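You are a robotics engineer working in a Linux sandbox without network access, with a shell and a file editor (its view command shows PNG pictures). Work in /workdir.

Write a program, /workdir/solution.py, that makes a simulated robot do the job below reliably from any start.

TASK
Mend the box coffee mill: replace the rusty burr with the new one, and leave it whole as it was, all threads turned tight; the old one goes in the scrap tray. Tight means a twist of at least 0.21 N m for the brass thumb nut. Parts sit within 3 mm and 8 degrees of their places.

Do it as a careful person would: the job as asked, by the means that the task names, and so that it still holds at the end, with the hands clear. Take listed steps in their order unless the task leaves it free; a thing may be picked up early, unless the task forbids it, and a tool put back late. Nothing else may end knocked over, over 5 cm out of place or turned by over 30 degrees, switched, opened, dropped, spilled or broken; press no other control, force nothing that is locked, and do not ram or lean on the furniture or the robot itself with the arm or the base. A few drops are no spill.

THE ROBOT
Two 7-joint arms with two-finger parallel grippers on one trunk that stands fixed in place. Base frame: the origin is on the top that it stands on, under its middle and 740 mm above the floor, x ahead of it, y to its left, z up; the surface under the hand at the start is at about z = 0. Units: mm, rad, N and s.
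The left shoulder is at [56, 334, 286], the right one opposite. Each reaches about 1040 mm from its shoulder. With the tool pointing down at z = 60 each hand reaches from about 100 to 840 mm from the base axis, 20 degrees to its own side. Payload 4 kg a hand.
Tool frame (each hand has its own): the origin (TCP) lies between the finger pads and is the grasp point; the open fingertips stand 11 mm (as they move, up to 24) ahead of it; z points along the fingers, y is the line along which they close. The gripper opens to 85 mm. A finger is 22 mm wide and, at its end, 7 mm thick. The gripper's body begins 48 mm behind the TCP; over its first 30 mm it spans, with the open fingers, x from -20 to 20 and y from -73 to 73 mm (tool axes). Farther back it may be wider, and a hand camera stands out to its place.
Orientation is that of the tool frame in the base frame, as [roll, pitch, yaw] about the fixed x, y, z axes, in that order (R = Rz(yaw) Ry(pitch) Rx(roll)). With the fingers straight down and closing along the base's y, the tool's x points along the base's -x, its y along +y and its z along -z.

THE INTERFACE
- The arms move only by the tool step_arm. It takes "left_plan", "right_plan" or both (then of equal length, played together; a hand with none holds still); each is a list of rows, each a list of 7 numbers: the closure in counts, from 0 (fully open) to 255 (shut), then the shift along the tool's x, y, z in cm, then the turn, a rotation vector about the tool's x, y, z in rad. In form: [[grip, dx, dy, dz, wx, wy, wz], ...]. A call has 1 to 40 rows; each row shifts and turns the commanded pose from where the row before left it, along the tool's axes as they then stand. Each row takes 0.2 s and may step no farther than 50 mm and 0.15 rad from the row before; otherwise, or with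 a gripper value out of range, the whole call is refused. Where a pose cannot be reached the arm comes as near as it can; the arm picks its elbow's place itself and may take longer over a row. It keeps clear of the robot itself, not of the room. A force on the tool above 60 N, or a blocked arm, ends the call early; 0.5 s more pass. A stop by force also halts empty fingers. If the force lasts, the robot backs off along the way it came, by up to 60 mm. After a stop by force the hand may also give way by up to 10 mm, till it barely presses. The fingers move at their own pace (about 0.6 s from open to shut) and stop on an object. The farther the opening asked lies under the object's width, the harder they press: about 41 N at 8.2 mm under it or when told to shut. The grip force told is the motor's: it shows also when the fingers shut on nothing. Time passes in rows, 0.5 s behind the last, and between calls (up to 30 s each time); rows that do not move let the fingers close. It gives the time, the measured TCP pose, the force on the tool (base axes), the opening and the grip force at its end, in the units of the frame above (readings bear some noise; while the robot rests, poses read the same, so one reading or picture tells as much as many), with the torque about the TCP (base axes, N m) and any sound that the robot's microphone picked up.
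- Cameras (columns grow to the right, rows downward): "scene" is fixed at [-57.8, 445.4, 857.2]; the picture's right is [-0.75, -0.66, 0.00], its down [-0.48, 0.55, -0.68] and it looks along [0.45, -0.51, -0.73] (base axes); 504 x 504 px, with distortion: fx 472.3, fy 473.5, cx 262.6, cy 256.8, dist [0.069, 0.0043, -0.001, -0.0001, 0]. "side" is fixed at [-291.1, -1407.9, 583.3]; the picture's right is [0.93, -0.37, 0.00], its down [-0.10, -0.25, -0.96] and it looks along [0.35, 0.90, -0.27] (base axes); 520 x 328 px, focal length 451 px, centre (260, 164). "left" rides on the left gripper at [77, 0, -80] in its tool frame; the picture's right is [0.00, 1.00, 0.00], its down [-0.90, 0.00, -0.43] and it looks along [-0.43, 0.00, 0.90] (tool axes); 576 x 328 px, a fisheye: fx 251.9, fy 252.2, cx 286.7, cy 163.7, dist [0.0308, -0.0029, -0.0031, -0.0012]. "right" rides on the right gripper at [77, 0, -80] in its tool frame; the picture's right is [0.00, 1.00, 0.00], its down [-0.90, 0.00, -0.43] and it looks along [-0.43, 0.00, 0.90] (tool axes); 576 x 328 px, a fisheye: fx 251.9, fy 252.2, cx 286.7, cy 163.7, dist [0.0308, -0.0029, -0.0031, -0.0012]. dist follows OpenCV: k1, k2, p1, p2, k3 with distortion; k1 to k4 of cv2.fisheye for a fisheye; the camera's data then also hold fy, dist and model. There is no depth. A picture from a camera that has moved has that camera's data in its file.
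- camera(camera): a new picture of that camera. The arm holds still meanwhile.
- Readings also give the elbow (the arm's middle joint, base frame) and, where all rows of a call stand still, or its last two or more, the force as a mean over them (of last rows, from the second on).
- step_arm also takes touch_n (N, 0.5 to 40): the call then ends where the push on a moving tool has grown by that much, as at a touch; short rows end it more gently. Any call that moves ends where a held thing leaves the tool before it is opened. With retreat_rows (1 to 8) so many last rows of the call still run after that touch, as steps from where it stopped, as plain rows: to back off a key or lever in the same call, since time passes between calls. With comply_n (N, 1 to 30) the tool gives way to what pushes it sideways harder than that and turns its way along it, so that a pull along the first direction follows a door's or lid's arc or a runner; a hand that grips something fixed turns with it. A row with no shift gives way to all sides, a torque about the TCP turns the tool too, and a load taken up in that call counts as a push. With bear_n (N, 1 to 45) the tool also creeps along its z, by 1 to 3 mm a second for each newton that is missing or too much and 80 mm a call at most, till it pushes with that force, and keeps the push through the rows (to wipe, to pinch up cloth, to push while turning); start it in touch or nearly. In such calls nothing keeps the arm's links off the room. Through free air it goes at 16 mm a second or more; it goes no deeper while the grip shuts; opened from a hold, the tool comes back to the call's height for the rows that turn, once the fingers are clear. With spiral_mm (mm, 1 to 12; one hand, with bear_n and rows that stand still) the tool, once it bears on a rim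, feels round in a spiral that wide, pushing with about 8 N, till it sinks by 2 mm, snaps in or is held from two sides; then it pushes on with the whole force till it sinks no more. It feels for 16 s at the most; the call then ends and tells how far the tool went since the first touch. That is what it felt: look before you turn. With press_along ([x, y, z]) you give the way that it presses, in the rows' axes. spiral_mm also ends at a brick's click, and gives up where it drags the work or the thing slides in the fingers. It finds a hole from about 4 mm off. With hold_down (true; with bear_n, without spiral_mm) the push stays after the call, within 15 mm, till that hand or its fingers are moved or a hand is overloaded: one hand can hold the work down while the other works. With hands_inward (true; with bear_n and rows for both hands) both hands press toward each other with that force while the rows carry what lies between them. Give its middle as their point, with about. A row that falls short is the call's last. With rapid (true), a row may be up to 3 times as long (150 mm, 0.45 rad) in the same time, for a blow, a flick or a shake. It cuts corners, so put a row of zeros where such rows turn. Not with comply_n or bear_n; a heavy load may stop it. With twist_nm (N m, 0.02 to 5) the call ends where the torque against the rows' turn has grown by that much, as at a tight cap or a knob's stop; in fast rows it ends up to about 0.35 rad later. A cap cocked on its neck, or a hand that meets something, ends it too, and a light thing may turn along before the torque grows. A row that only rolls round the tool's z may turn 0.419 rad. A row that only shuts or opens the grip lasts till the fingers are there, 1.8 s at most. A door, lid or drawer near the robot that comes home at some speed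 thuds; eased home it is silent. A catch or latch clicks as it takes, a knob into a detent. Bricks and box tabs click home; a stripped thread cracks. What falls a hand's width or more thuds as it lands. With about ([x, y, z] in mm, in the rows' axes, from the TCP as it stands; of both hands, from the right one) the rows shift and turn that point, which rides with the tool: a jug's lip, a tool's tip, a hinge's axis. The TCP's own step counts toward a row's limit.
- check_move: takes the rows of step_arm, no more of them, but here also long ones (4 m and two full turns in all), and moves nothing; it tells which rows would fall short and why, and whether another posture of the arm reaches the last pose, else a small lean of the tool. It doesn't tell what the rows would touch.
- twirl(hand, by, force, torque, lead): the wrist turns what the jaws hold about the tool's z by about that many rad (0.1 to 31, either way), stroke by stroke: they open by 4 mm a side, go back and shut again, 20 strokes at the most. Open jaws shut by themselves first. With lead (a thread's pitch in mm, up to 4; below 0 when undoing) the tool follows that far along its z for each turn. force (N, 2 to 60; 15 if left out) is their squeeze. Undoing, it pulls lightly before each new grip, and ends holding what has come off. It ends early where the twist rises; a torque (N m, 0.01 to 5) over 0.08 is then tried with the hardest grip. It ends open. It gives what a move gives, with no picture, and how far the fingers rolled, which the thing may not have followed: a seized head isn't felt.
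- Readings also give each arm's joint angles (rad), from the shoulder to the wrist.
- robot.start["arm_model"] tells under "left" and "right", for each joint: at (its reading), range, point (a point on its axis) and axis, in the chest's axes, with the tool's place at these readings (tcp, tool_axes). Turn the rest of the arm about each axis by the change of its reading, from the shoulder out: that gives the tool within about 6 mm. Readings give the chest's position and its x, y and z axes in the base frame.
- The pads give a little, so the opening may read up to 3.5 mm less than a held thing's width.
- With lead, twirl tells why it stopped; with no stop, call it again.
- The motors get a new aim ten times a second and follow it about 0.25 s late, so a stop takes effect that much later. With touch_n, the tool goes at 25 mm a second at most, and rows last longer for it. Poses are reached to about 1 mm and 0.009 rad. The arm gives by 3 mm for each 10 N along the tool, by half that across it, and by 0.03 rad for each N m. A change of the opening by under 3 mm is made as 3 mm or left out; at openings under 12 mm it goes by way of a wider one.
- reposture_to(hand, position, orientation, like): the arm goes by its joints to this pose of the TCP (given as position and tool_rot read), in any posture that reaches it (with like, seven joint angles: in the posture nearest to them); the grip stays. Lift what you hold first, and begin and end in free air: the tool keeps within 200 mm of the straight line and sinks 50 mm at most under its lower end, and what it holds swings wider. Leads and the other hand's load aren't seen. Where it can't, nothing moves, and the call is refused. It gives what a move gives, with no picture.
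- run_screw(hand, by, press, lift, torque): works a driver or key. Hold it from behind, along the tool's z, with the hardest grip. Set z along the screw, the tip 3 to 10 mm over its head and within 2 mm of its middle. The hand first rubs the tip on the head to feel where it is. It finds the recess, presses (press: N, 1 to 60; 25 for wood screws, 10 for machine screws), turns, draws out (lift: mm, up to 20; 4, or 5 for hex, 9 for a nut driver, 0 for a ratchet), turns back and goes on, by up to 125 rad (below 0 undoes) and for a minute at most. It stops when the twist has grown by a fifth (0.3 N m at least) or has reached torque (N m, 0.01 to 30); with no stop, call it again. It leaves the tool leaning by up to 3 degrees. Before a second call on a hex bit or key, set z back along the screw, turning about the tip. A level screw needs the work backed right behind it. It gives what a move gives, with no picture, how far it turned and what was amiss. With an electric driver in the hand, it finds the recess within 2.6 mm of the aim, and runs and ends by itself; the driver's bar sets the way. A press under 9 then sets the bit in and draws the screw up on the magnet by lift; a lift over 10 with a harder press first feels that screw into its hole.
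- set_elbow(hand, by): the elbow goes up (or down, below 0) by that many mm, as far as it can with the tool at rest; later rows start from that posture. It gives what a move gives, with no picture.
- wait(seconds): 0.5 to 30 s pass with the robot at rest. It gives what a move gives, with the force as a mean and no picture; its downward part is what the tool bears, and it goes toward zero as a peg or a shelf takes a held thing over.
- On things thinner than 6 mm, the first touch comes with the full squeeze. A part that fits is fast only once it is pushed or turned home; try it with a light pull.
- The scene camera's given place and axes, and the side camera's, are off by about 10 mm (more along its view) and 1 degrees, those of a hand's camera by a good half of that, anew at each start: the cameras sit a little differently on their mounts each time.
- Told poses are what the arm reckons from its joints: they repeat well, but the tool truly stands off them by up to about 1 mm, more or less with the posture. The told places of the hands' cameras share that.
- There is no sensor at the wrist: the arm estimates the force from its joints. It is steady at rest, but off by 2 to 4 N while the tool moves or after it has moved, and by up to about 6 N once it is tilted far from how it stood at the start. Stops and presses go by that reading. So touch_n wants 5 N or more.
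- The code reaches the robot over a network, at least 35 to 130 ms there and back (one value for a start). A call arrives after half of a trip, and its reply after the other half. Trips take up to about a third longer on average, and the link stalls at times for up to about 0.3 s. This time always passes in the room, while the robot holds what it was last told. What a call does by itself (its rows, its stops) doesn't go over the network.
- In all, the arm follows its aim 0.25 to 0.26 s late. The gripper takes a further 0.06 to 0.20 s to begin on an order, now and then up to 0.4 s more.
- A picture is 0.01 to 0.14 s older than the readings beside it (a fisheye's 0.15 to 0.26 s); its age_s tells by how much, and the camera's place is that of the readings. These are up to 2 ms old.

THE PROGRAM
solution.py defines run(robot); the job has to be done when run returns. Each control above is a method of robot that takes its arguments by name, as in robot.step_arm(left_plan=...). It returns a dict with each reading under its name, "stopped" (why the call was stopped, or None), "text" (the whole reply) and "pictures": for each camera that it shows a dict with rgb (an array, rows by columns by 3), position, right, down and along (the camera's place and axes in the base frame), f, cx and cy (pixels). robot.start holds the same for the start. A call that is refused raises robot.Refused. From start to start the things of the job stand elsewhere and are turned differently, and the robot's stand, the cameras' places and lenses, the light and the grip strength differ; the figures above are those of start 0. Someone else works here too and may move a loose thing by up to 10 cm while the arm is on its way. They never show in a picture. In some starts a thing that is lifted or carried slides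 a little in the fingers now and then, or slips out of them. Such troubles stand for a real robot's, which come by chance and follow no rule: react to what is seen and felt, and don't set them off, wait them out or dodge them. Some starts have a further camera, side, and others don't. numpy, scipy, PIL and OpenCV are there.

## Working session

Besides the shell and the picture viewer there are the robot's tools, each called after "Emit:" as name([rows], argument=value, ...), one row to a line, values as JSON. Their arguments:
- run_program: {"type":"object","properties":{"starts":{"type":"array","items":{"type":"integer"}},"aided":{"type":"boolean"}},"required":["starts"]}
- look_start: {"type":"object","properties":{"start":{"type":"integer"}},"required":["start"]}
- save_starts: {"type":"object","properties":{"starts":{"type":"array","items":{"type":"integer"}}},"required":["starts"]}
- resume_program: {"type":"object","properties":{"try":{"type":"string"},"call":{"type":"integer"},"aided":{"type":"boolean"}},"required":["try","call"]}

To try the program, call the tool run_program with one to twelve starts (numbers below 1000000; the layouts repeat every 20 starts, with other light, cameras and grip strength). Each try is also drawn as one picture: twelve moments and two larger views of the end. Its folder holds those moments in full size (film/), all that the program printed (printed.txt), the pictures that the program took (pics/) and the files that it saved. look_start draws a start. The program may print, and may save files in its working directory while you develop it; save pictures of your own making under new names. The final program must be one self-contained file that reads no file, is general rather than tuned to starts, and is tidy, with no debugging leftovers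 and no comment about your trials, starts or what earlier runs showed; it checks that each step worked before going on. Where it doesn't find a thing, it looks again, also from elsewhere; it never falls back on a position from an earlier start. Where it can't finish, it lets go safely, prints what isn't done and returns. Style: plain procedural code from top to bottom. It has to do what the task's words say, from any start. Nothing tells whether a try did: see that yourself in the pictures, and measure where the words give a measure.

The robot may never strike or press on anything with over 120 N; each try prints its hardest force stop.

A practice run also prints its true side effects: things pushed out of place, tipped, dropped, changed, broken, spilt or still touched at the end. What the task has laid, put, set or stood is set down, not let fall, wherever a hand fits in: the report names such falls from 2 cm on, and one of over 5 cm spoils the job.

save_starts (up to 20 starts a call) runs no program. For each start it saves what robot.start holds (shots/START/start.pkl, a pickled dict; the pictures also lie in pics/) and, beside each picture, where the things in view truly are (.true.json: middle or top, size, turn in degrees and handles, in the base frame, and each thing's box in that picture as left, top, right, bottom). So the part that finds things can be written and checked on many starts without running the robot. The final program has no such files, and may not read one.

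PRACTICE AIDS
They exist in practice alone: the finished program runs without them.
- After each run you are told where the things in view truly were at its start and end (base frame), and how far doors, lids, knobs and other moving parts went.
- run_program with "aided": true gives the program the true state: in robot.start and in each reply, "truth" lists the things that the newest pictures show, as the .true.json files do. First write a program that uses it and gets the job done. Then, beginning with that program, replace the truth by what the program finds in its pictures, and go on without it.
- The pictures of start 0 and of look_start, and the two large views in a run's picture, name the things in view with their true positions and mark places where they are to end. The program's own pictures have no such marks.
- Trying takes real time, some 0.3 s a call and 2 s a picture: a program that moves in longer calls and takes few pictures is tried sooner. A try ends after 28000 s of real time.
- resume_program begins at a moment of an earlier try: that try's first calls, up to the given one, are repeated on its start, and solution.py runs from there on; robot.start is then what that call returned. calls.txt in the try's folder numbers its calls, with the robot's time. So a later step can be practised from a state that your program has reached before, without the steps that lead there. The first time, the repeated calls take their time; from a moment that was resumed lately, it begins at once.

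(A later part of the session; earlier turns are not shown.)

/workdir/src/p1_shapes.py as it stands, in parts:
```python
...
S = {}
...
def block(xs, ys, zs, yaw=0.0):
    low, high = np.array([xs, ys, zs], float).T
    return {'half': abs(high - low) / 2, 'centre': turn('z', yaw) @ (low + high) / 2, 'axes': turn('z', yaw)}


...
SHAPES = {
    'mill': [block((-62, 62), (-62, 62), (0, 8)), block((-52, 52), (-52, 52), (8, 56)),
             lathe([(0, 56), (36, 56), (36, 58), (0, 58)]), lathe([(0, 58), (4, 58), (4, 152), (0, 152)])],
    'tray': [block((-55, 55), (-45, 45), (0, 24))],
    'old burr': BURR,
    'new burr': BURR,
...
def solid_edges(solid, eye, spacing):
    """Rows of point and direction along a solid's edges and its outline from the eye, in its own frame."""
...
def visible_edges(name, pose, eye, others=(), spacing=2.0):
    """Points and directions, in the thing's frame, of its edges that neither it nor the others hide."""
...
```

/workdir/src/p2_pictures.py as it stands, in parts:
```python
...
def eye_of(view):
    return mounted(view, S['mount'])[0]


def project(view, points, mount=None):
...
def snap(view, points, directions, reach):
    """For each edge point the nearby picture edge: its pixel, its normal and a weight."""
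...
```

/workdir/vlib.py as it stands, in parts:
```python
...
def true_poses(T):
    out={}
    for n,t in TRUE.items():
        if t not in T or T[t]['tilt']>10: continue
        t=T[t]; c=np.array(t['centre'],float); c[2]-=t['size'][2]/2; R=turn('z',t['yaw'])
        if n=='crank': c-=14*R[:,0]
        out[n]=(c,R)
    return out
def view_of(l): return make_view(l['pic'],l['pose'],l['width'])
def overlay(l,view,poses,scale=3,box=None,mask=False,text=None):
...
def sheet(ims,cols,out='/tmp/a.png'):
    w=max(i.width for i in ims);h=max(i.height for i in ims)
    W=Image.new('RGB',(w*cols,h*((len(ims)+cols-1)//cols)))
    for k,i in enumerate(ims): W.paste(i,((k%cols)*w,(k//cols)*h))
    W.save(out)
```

View /tmp/a.png

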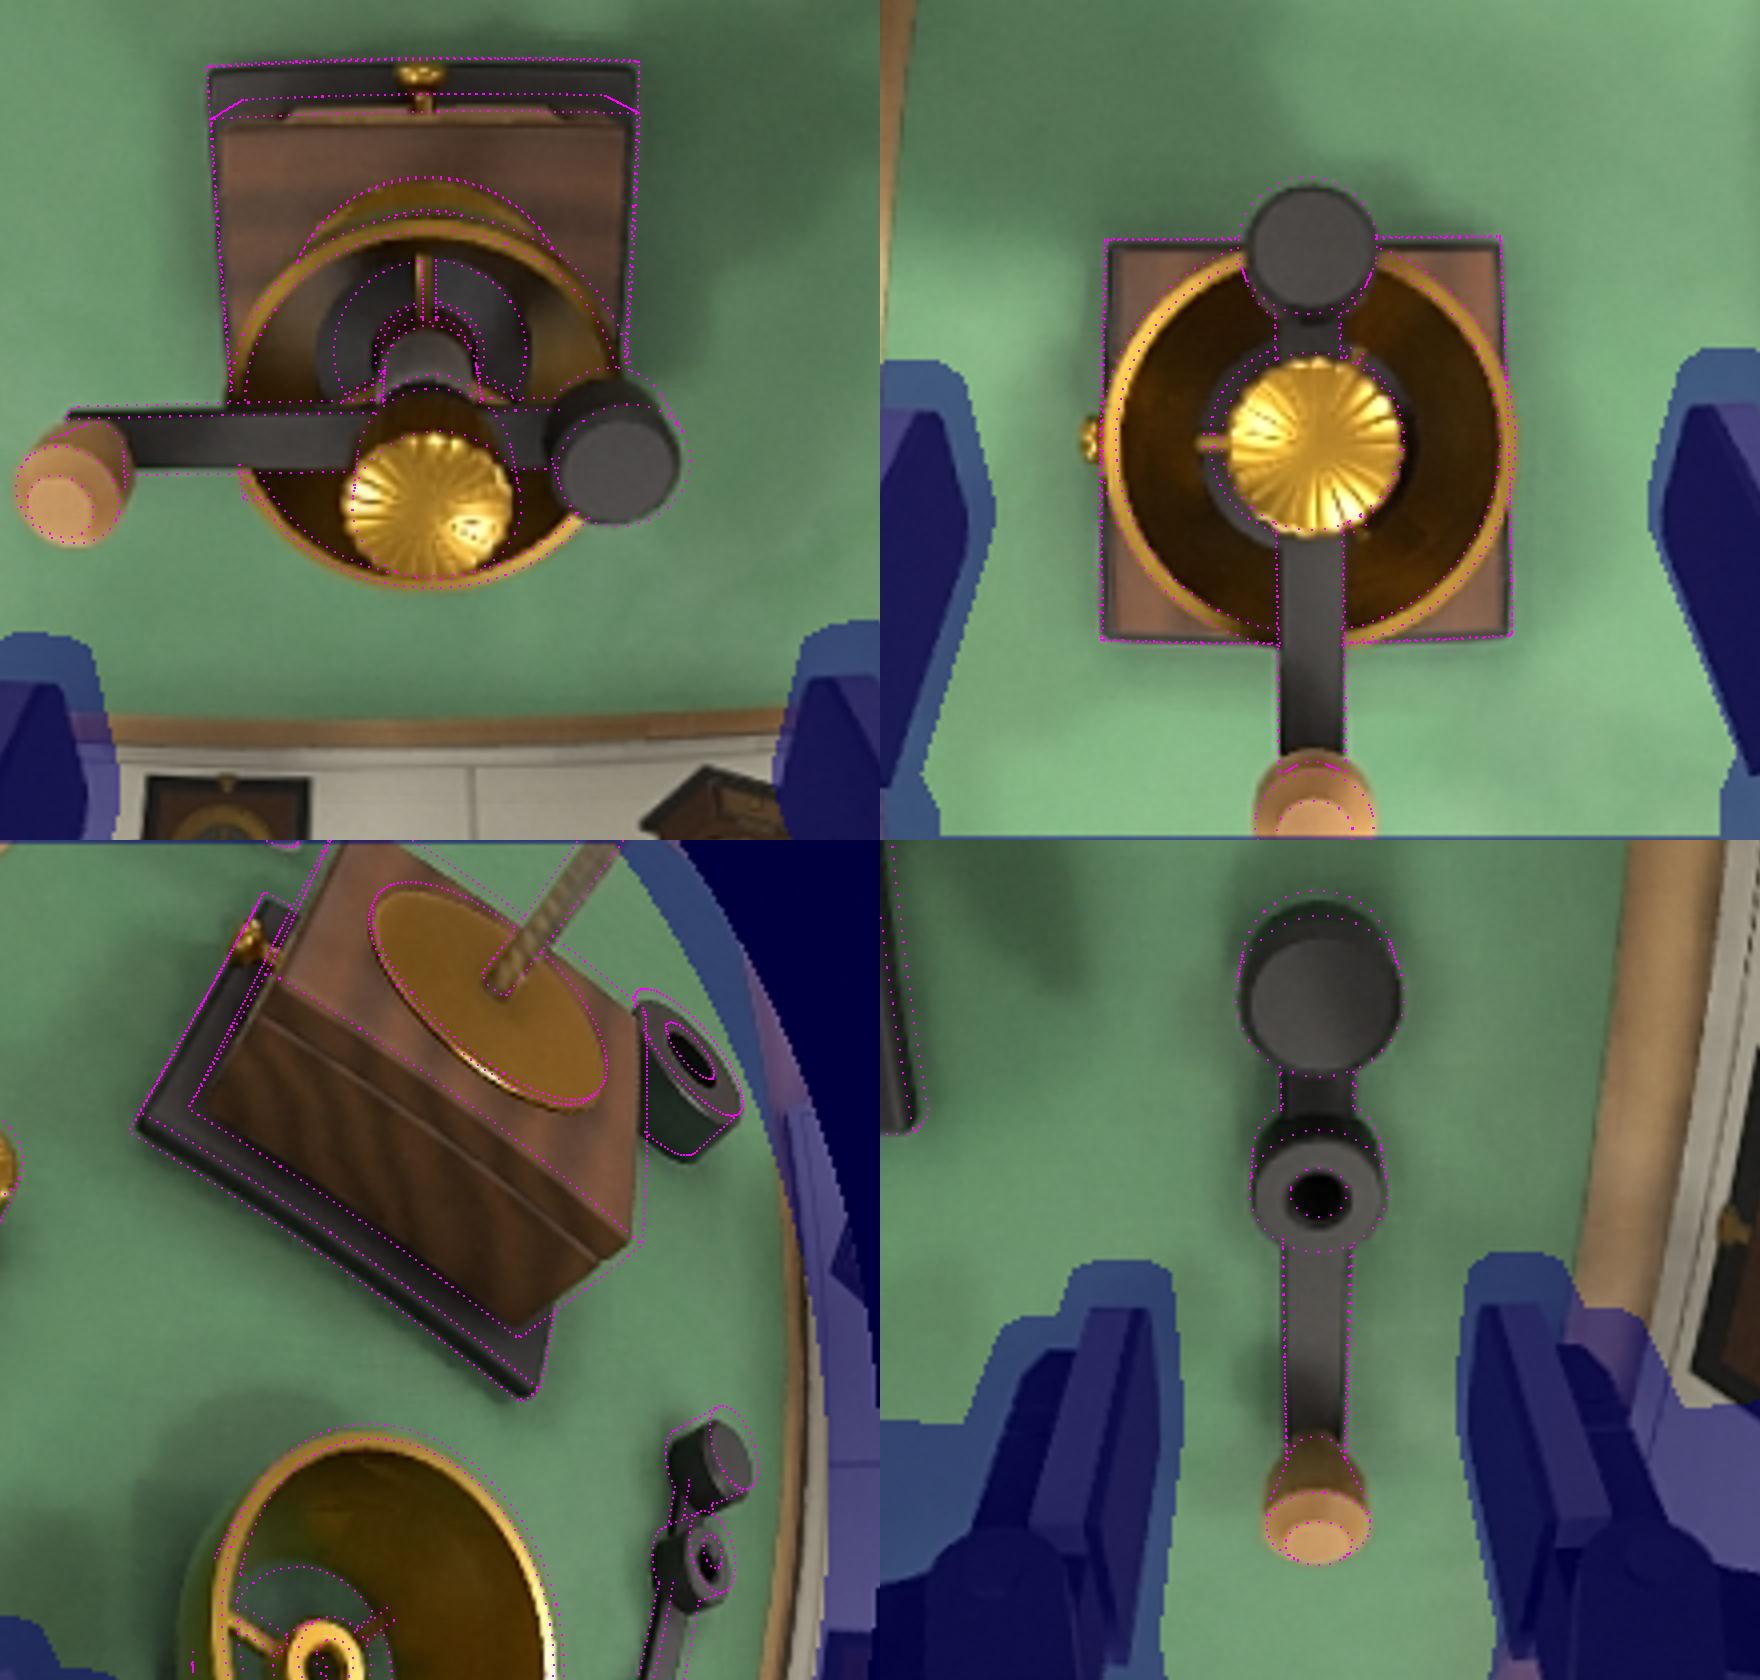

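```bash
cd /workdir && cat > t2.py <<'E'
exec(open('vlib.py').read())
import scipy.sparse as sp
D=dict(plate=61.9,plate_h=8.1,box=50.1,box_h=56.1,disc=35.1,shaft=4.05,tray_x=54.9,tray_y=44.9,tray_h=23.9,
 b_r=17.7,b_t=11.05,b_i=5.4,b_h=24.05,r_r=28.05,r_i=12.4,r_h=26.05,h_b=24.1,h_bo=28.1,h_m=37.1,h_r=40.05,h_i=37.4,h_h=36.05,hub=9.05,hub_h=10.05,hub_i=4.6,sp_w=1.2,sp_h=4.1,
 s_r=10.05,s_i=5.1,s_h=32.05,c_r=11.05,c_i=5.1,c_h=14.05,arm_w=6.05,arm_h=6.05,arm_0=0.05,arm_end=70.1,w_r=12.05,w_h=18.05,w_x=-32.1,k_x=64.1,k_0=5.1,k_r=9.5,k_z=24.1,k_t=6.1,k_h=30.05,n_r=13.7,n_h=18.05)
def shapes(d,fast=False):
    g=type('o',(),d); la=lathe if not fast else lambda p,x=0:{'profile':np.array(p,float),'centre':np.array([x,0,0]),'axes':np.eye(3)}
    B=[la([(4.5,0),(g.b_r,0),(g.b_r,2),(g.b_t,g.b_h),(g.b_i,g.b_h)])]
    return {'mill':[block((-g.plate,g.plate),(-g.plate,g.plate),(0,g.plate_h)),block((-g.box,g.box),(-g.box,g.box),(g.plate_h,g.box_h)),la([(0,56),(g.disc,56),(g.disc,58),(0,58)]),la([(0,58),(g.shaft,58),(g.shaft,152),(0,152)])],
    'tray':[block((-g.tray_x,g.tray_x),(-g.tray_y,g.tray_y),(0,g.tray_h))],'old burr':B,'new burr':B,
    'ring':[la([(21,0),(g.r_r,0),(g.r_r,g.r_h),(g.r_i,g.r_h)])],
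    'hopper':[la([(g.h_b,0),(g.h_bo,0),(g.h_m,18),(g.h_r,g.h_h),(g.h_i,g.h_h),(g.h_m-2.6,18)]),la([(g.hub_i,0),(g.hub,0),(g.hub,g.hub_h),(g.hub_i,g.hub_h)])]+[block((9,24),(-g.sp_w,g.sp_w),(0,g.sp_h),y) for y in (-90,30,150)],
    'sleeve':[la([(g.s_i,0),(g.s_r,0),(g.s_r,g.s_h),(g.s_i,g.s_h)])],
    'crank':[la([(g.c_i,0),(g.c_r,0),(g.c_r,g.c_h),(g.c_i,g.c_h)]),block((9,g.arm_end),(-g.arm_w,g.arm_w),(g.arm_0,g.arm_h)),block((-24,-9),(-g.arm_w,g.arm_w),(g.arm_0,g.arm_h)),la([(0,0),(g.w_r,0),(g.w_r,g.w_h),(0,g.w_h)],g.w_x),la([(0,6),(g.k_0,6),(g.k_r,g.k_z),(g.k_t,g.k_h),(0,g.k_h)],g.k_x)],
    'nut':[la([(4.5,0),(g.n_r,0),(g.n_r,g.n_h),(0,g.n_h),(0,14),(4.5,14)])]}
def rows(sh,eye):
    out=[]
    for s in sh:
        e=np.vstack(solid_edges(s,(eye-s['centre'])@s['axes'],3.0)); out.append(e[:,:3]@s['axes'].T+s['centre'])
    return np.vstack(out)
logs=[pickle.load(open(f'runs/015_start{k}/log.pkl','rb')) for k in (1,7)]
items=[]
for k,L in enumerate(logs):
    for l in L:
        if l['cam']=='right' and l['tag']!='survey' and not l['tag'].startswith(('lost','tight','end')):
            v=view_of(l); 
            for key in ('pixels','coarse','redness','blueness','light','green'): v.pop(key)
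            items.append(dict(k=k,v=v,P=true_poses(l['truth']),d=np.zeros(3),tag=l['tag']))
M=[np.zeros(6),np.zeros(6)]; keys=list(D)
for it,reach in enumerate((8,5,3,2,2,1.5)):
    SHAPES.update(shapes(D)); var=[shapes({**D,k:D[k]+1e-4},True) for k in keys]
    A=[];b=[];n=len(keys)+12+3*len(items)
    for j,I in enumerate(items):
        v=I['v']; S['mount']=M[I['k']]; eye=eye_of(v)
        for name,p in I['P'].items():
            if np.linalg.norm(p[0]-eye)>(330 if name in('mill','tray') else 230): continue
            c=project(v,p[0])
            if not(60<c[0]<520 and 0<c[1]<340): continue
            pts,dirs=visible_edges(name,p,eye,[i for i in I['P'].items() if i[0]!=name],3.0)
            if len(pts)<10: continue
            le=(eye-p[0])@p[1]; allp=rows(SHAPES[name],le)
            idx=[np.argmin(abs(allp-q).sum(1)) for q in pts]
            W=pts@p[1].T+p[0]+I['d']
            pix,nrm,w=snap(v,W,dirs@p[1].T,reach); r=((project(v,W)-pix)*nrm).sum(1); w=w/np.sqrt(1+(2*r/reach)**2)
            G=np.stack([((project(v,W+e*0.01)-project(v,W))*nrm).sum(1)/0.01 for e in np.eye(3)],1)
            J=np.zeros((len(pts),n))
            if it>1:
              for q,sh in enumerate(var):
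                a=rows(sh[name],le)
                if a.shape==allp.shape: J[:,q]=(((a-allp)[idx]/1e-4)@p[1].T*G).sum(1)
            for q in range(6):
                e=np.zeros(6);e[q]=1e-4; J[:,len(keys)+6*I['k']+q]=((project(v,W,S['mount']+e)-project(v,W))*nrm).sum(1)/1e-4
            J[:,len(keys)+12+3*j:len(keys)+15+3*j]=G
            A.append((J*w[:,None]).T@(J*w[:,None])); b.append((J*w[:,None]).T@(r*w))
            A=[sum(A)];b=[sum(b)]
    H=A[0]+np.diag([3]*len(keys)+[0.01]*12+[300]*(3*len(items))); g=b[0]+300*np.r_[np.zeros(len(keys)+12),np.concatenate([I['d'] for I in items])]
    x=-np.linalg.solve(H,g)
    for q,k in enumerate(keys): D[k]+=x[q]
    for k in (0,1): M[k]=M[k]+x[len(keys)+6*k:len(keys)+6*k+6]
    for j,I in enumerate(items): I['d']=I['d']+x[len(keys)+12+3*j:len(keys)+15+3*j]
    print(it,[(m[:3],np.degrees(m[3:])) for m in M],np.std([I['d'] for I in items],axis=0),np.mean([I['d'] for I in items],axis=0))
print({k:round(float(v),1) for k,v in D.items()})
pickle.dump((D,M),open('/tmp/dims.pkl','wb'))
SHAPES.update(shapes(D)); S['mount']=M[0]; L=logs[0]
sheet([overlay(L[i],view_of(L[i]),true_poses(L[i]['truth']),3,b,False) for i,b in ((1,(190,50,380,240)),(13,(190,138,380,328)),(21,(370,0,560,190)),(8,(190,95,380,285)),(19,(190,138,380,328)),(21,(370,100,560,290)))],3)
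E
time python t2.py
```

```text
Traceback (most recent call last):
  File "/workdir/t2.py", line 26, in <module>
    v=view_of(l);
  File "<string>", line 14, in view_of
  File "<string>", line 197, in make_view
  File "<string>", line 178, in paint
  File "<string>", line 149, in project
KeyError: 'mount'

real	0m0.907s
user	0m0.916s
sys	0m0.160s
```

View /tmp/a.png

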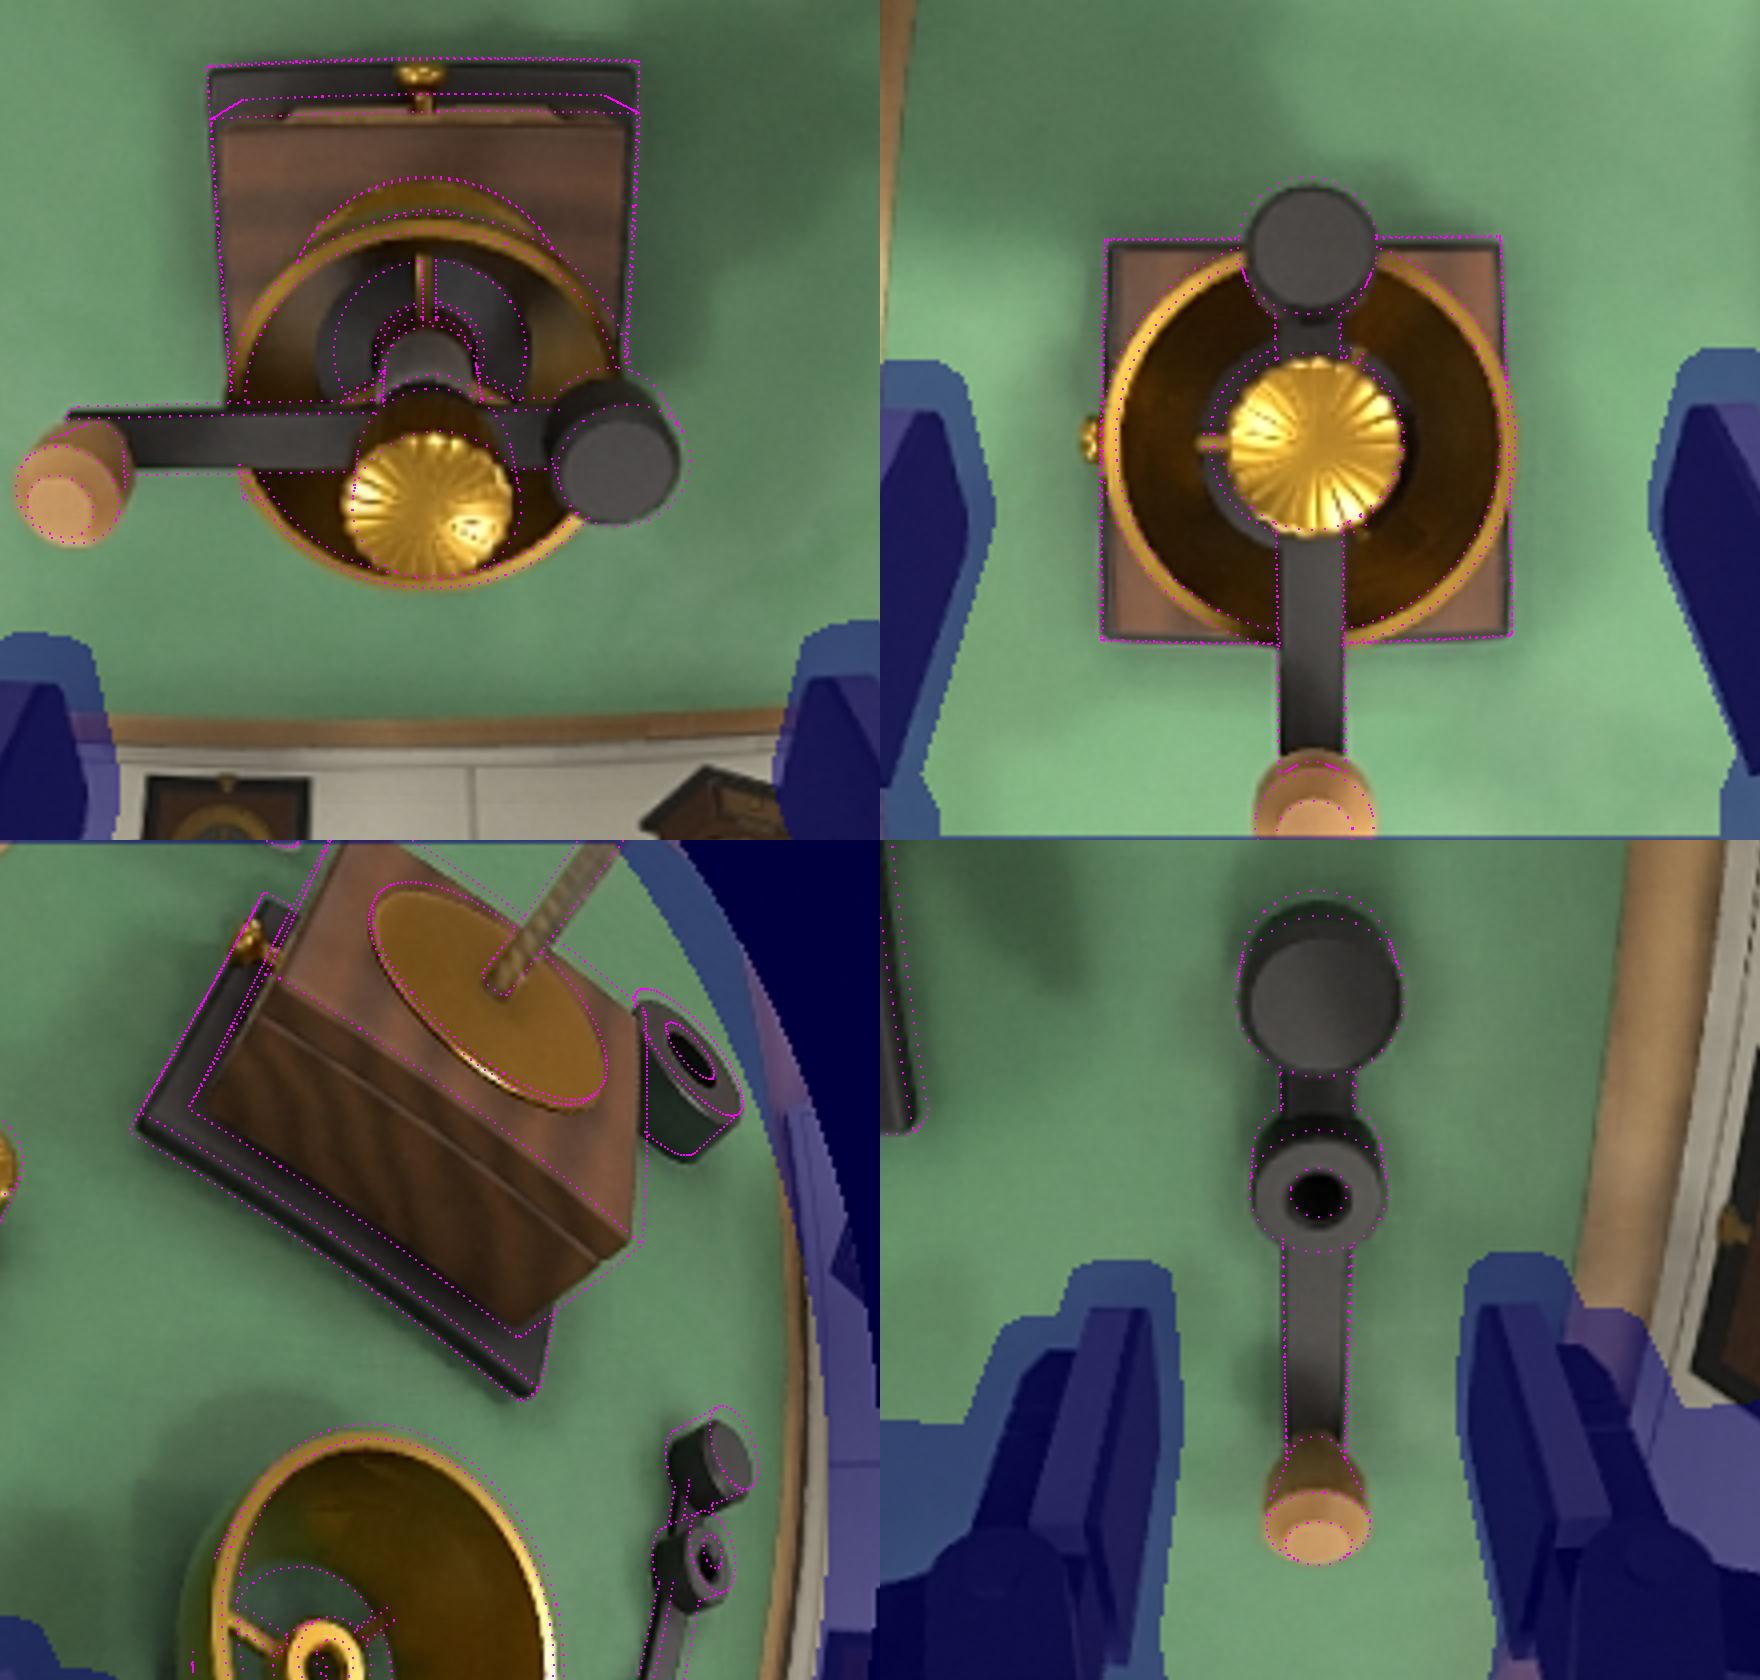

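```bash
cd /workdir && echo "S['mount']=np.zeros(6)" >> vlib.py && time python t2.py
```

```text
0 [(array([-1.03,  0.1 ,  1.3 ]), array([0.46, 0.3 , 0.3 ])), (array([ 1.11, -0.33,  2.15]), array([-0.11, -0.33, -0.05]))] [0.14 0.15 0.08] [ 0. -0. -0.]
1 [(array([-1.64, -0.46,  2.03]), array([0.51, 0.47, 0.38])), (array([ 1.41, -0.27,  2.75]), array([-0.08, -0.41, -0.05]))] [0.13 0.14 0.07] [ 0. -0.  0.]
2 [(array([-1.88, -1.17,  2.63]), array([0.47, 0.54, 0.4 ])), (array([ 1.5 , -0.37,  3.18]), array([-0.1 , -0.43, -0.05]))] [0.12 0.12 0.05] [-0.   -0.01  0.01]
3 [(array([-1.97, -1.82,  2.77]), array([0.38, 0.57, 0.41])), (array([ 1.53, -0.3 ,  3.32]), array([-0.08, -0.44, -0.03]))] [0.11 0.1  0.05] [-0.   -0.01  0.01]
4 [(array([-2.05, -2.42,  2.89]), array([0.28, 0.6 , 0.42])), (array([ 1.57, -0.25,  3.38]), array([-0.07, -0.44, -0.01]))] [0.12 0.09 0.04] [-0.   -0.01  0.01]
5 [(array([-2.1 , -2.72,  2.94]), array([0.22, 0.62, 0.42])), (array([ 1.6 , -0.25,  3.38]), array([-0.07, -0.45,  0.  ]))] [0.1  0.07 0.04] [-0.   -0.01  0.01]
{'plate': 62.0, 'plate_h': 8.0, 'box': 49.7, 'box_h': 55.7, 'disc': 35.7, 'shaft': 3.7, 'tray_x': 54.8, 'tray_y': 44.4, 'tray_h': 23.2, 'b_r': 17.3, 'b_t': 11.2, 'b_i': 4.6, 'b_h': 23.9, 'r_r': 27.9, 'r_i': 12.2, 'r_h': 25.9, 'h_b': 25.2, 'h_bo': 28.9, 'h_m': 37.1, 'h_r': 40.2, 'h_i': 36.7, 'h_h': 36.0, 'hub': 9.5, 'hub_h': 9.8, 'hub_i': 5.1, 'sp_w': 1.7, 'sp_h': 3.0, 's_r': 10.0, 's_i': 4.5, 's_h': 32.0, 'c_r': 10.8, 'c_i': 4.1, 'c_h': 14.7, 'arm_w': 6.0, 'arm_h': 4.5, 'arm_0': 1.6, 'arm_end': 69.7, 'w_r': 11.9, 'w_h': 17.1, 'w_x': -33.0, 'k_x': 63.5, 'k_0': 6.6, 'k_r': 10.4, 'k_z': 25.8, 'k_t': 6.2, 'k_h': 30.5, 'n_r': 13.5, 'n_h': 17.0}
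real	1m45.256s
user	2m59.820s
sys	0m0.639s
```

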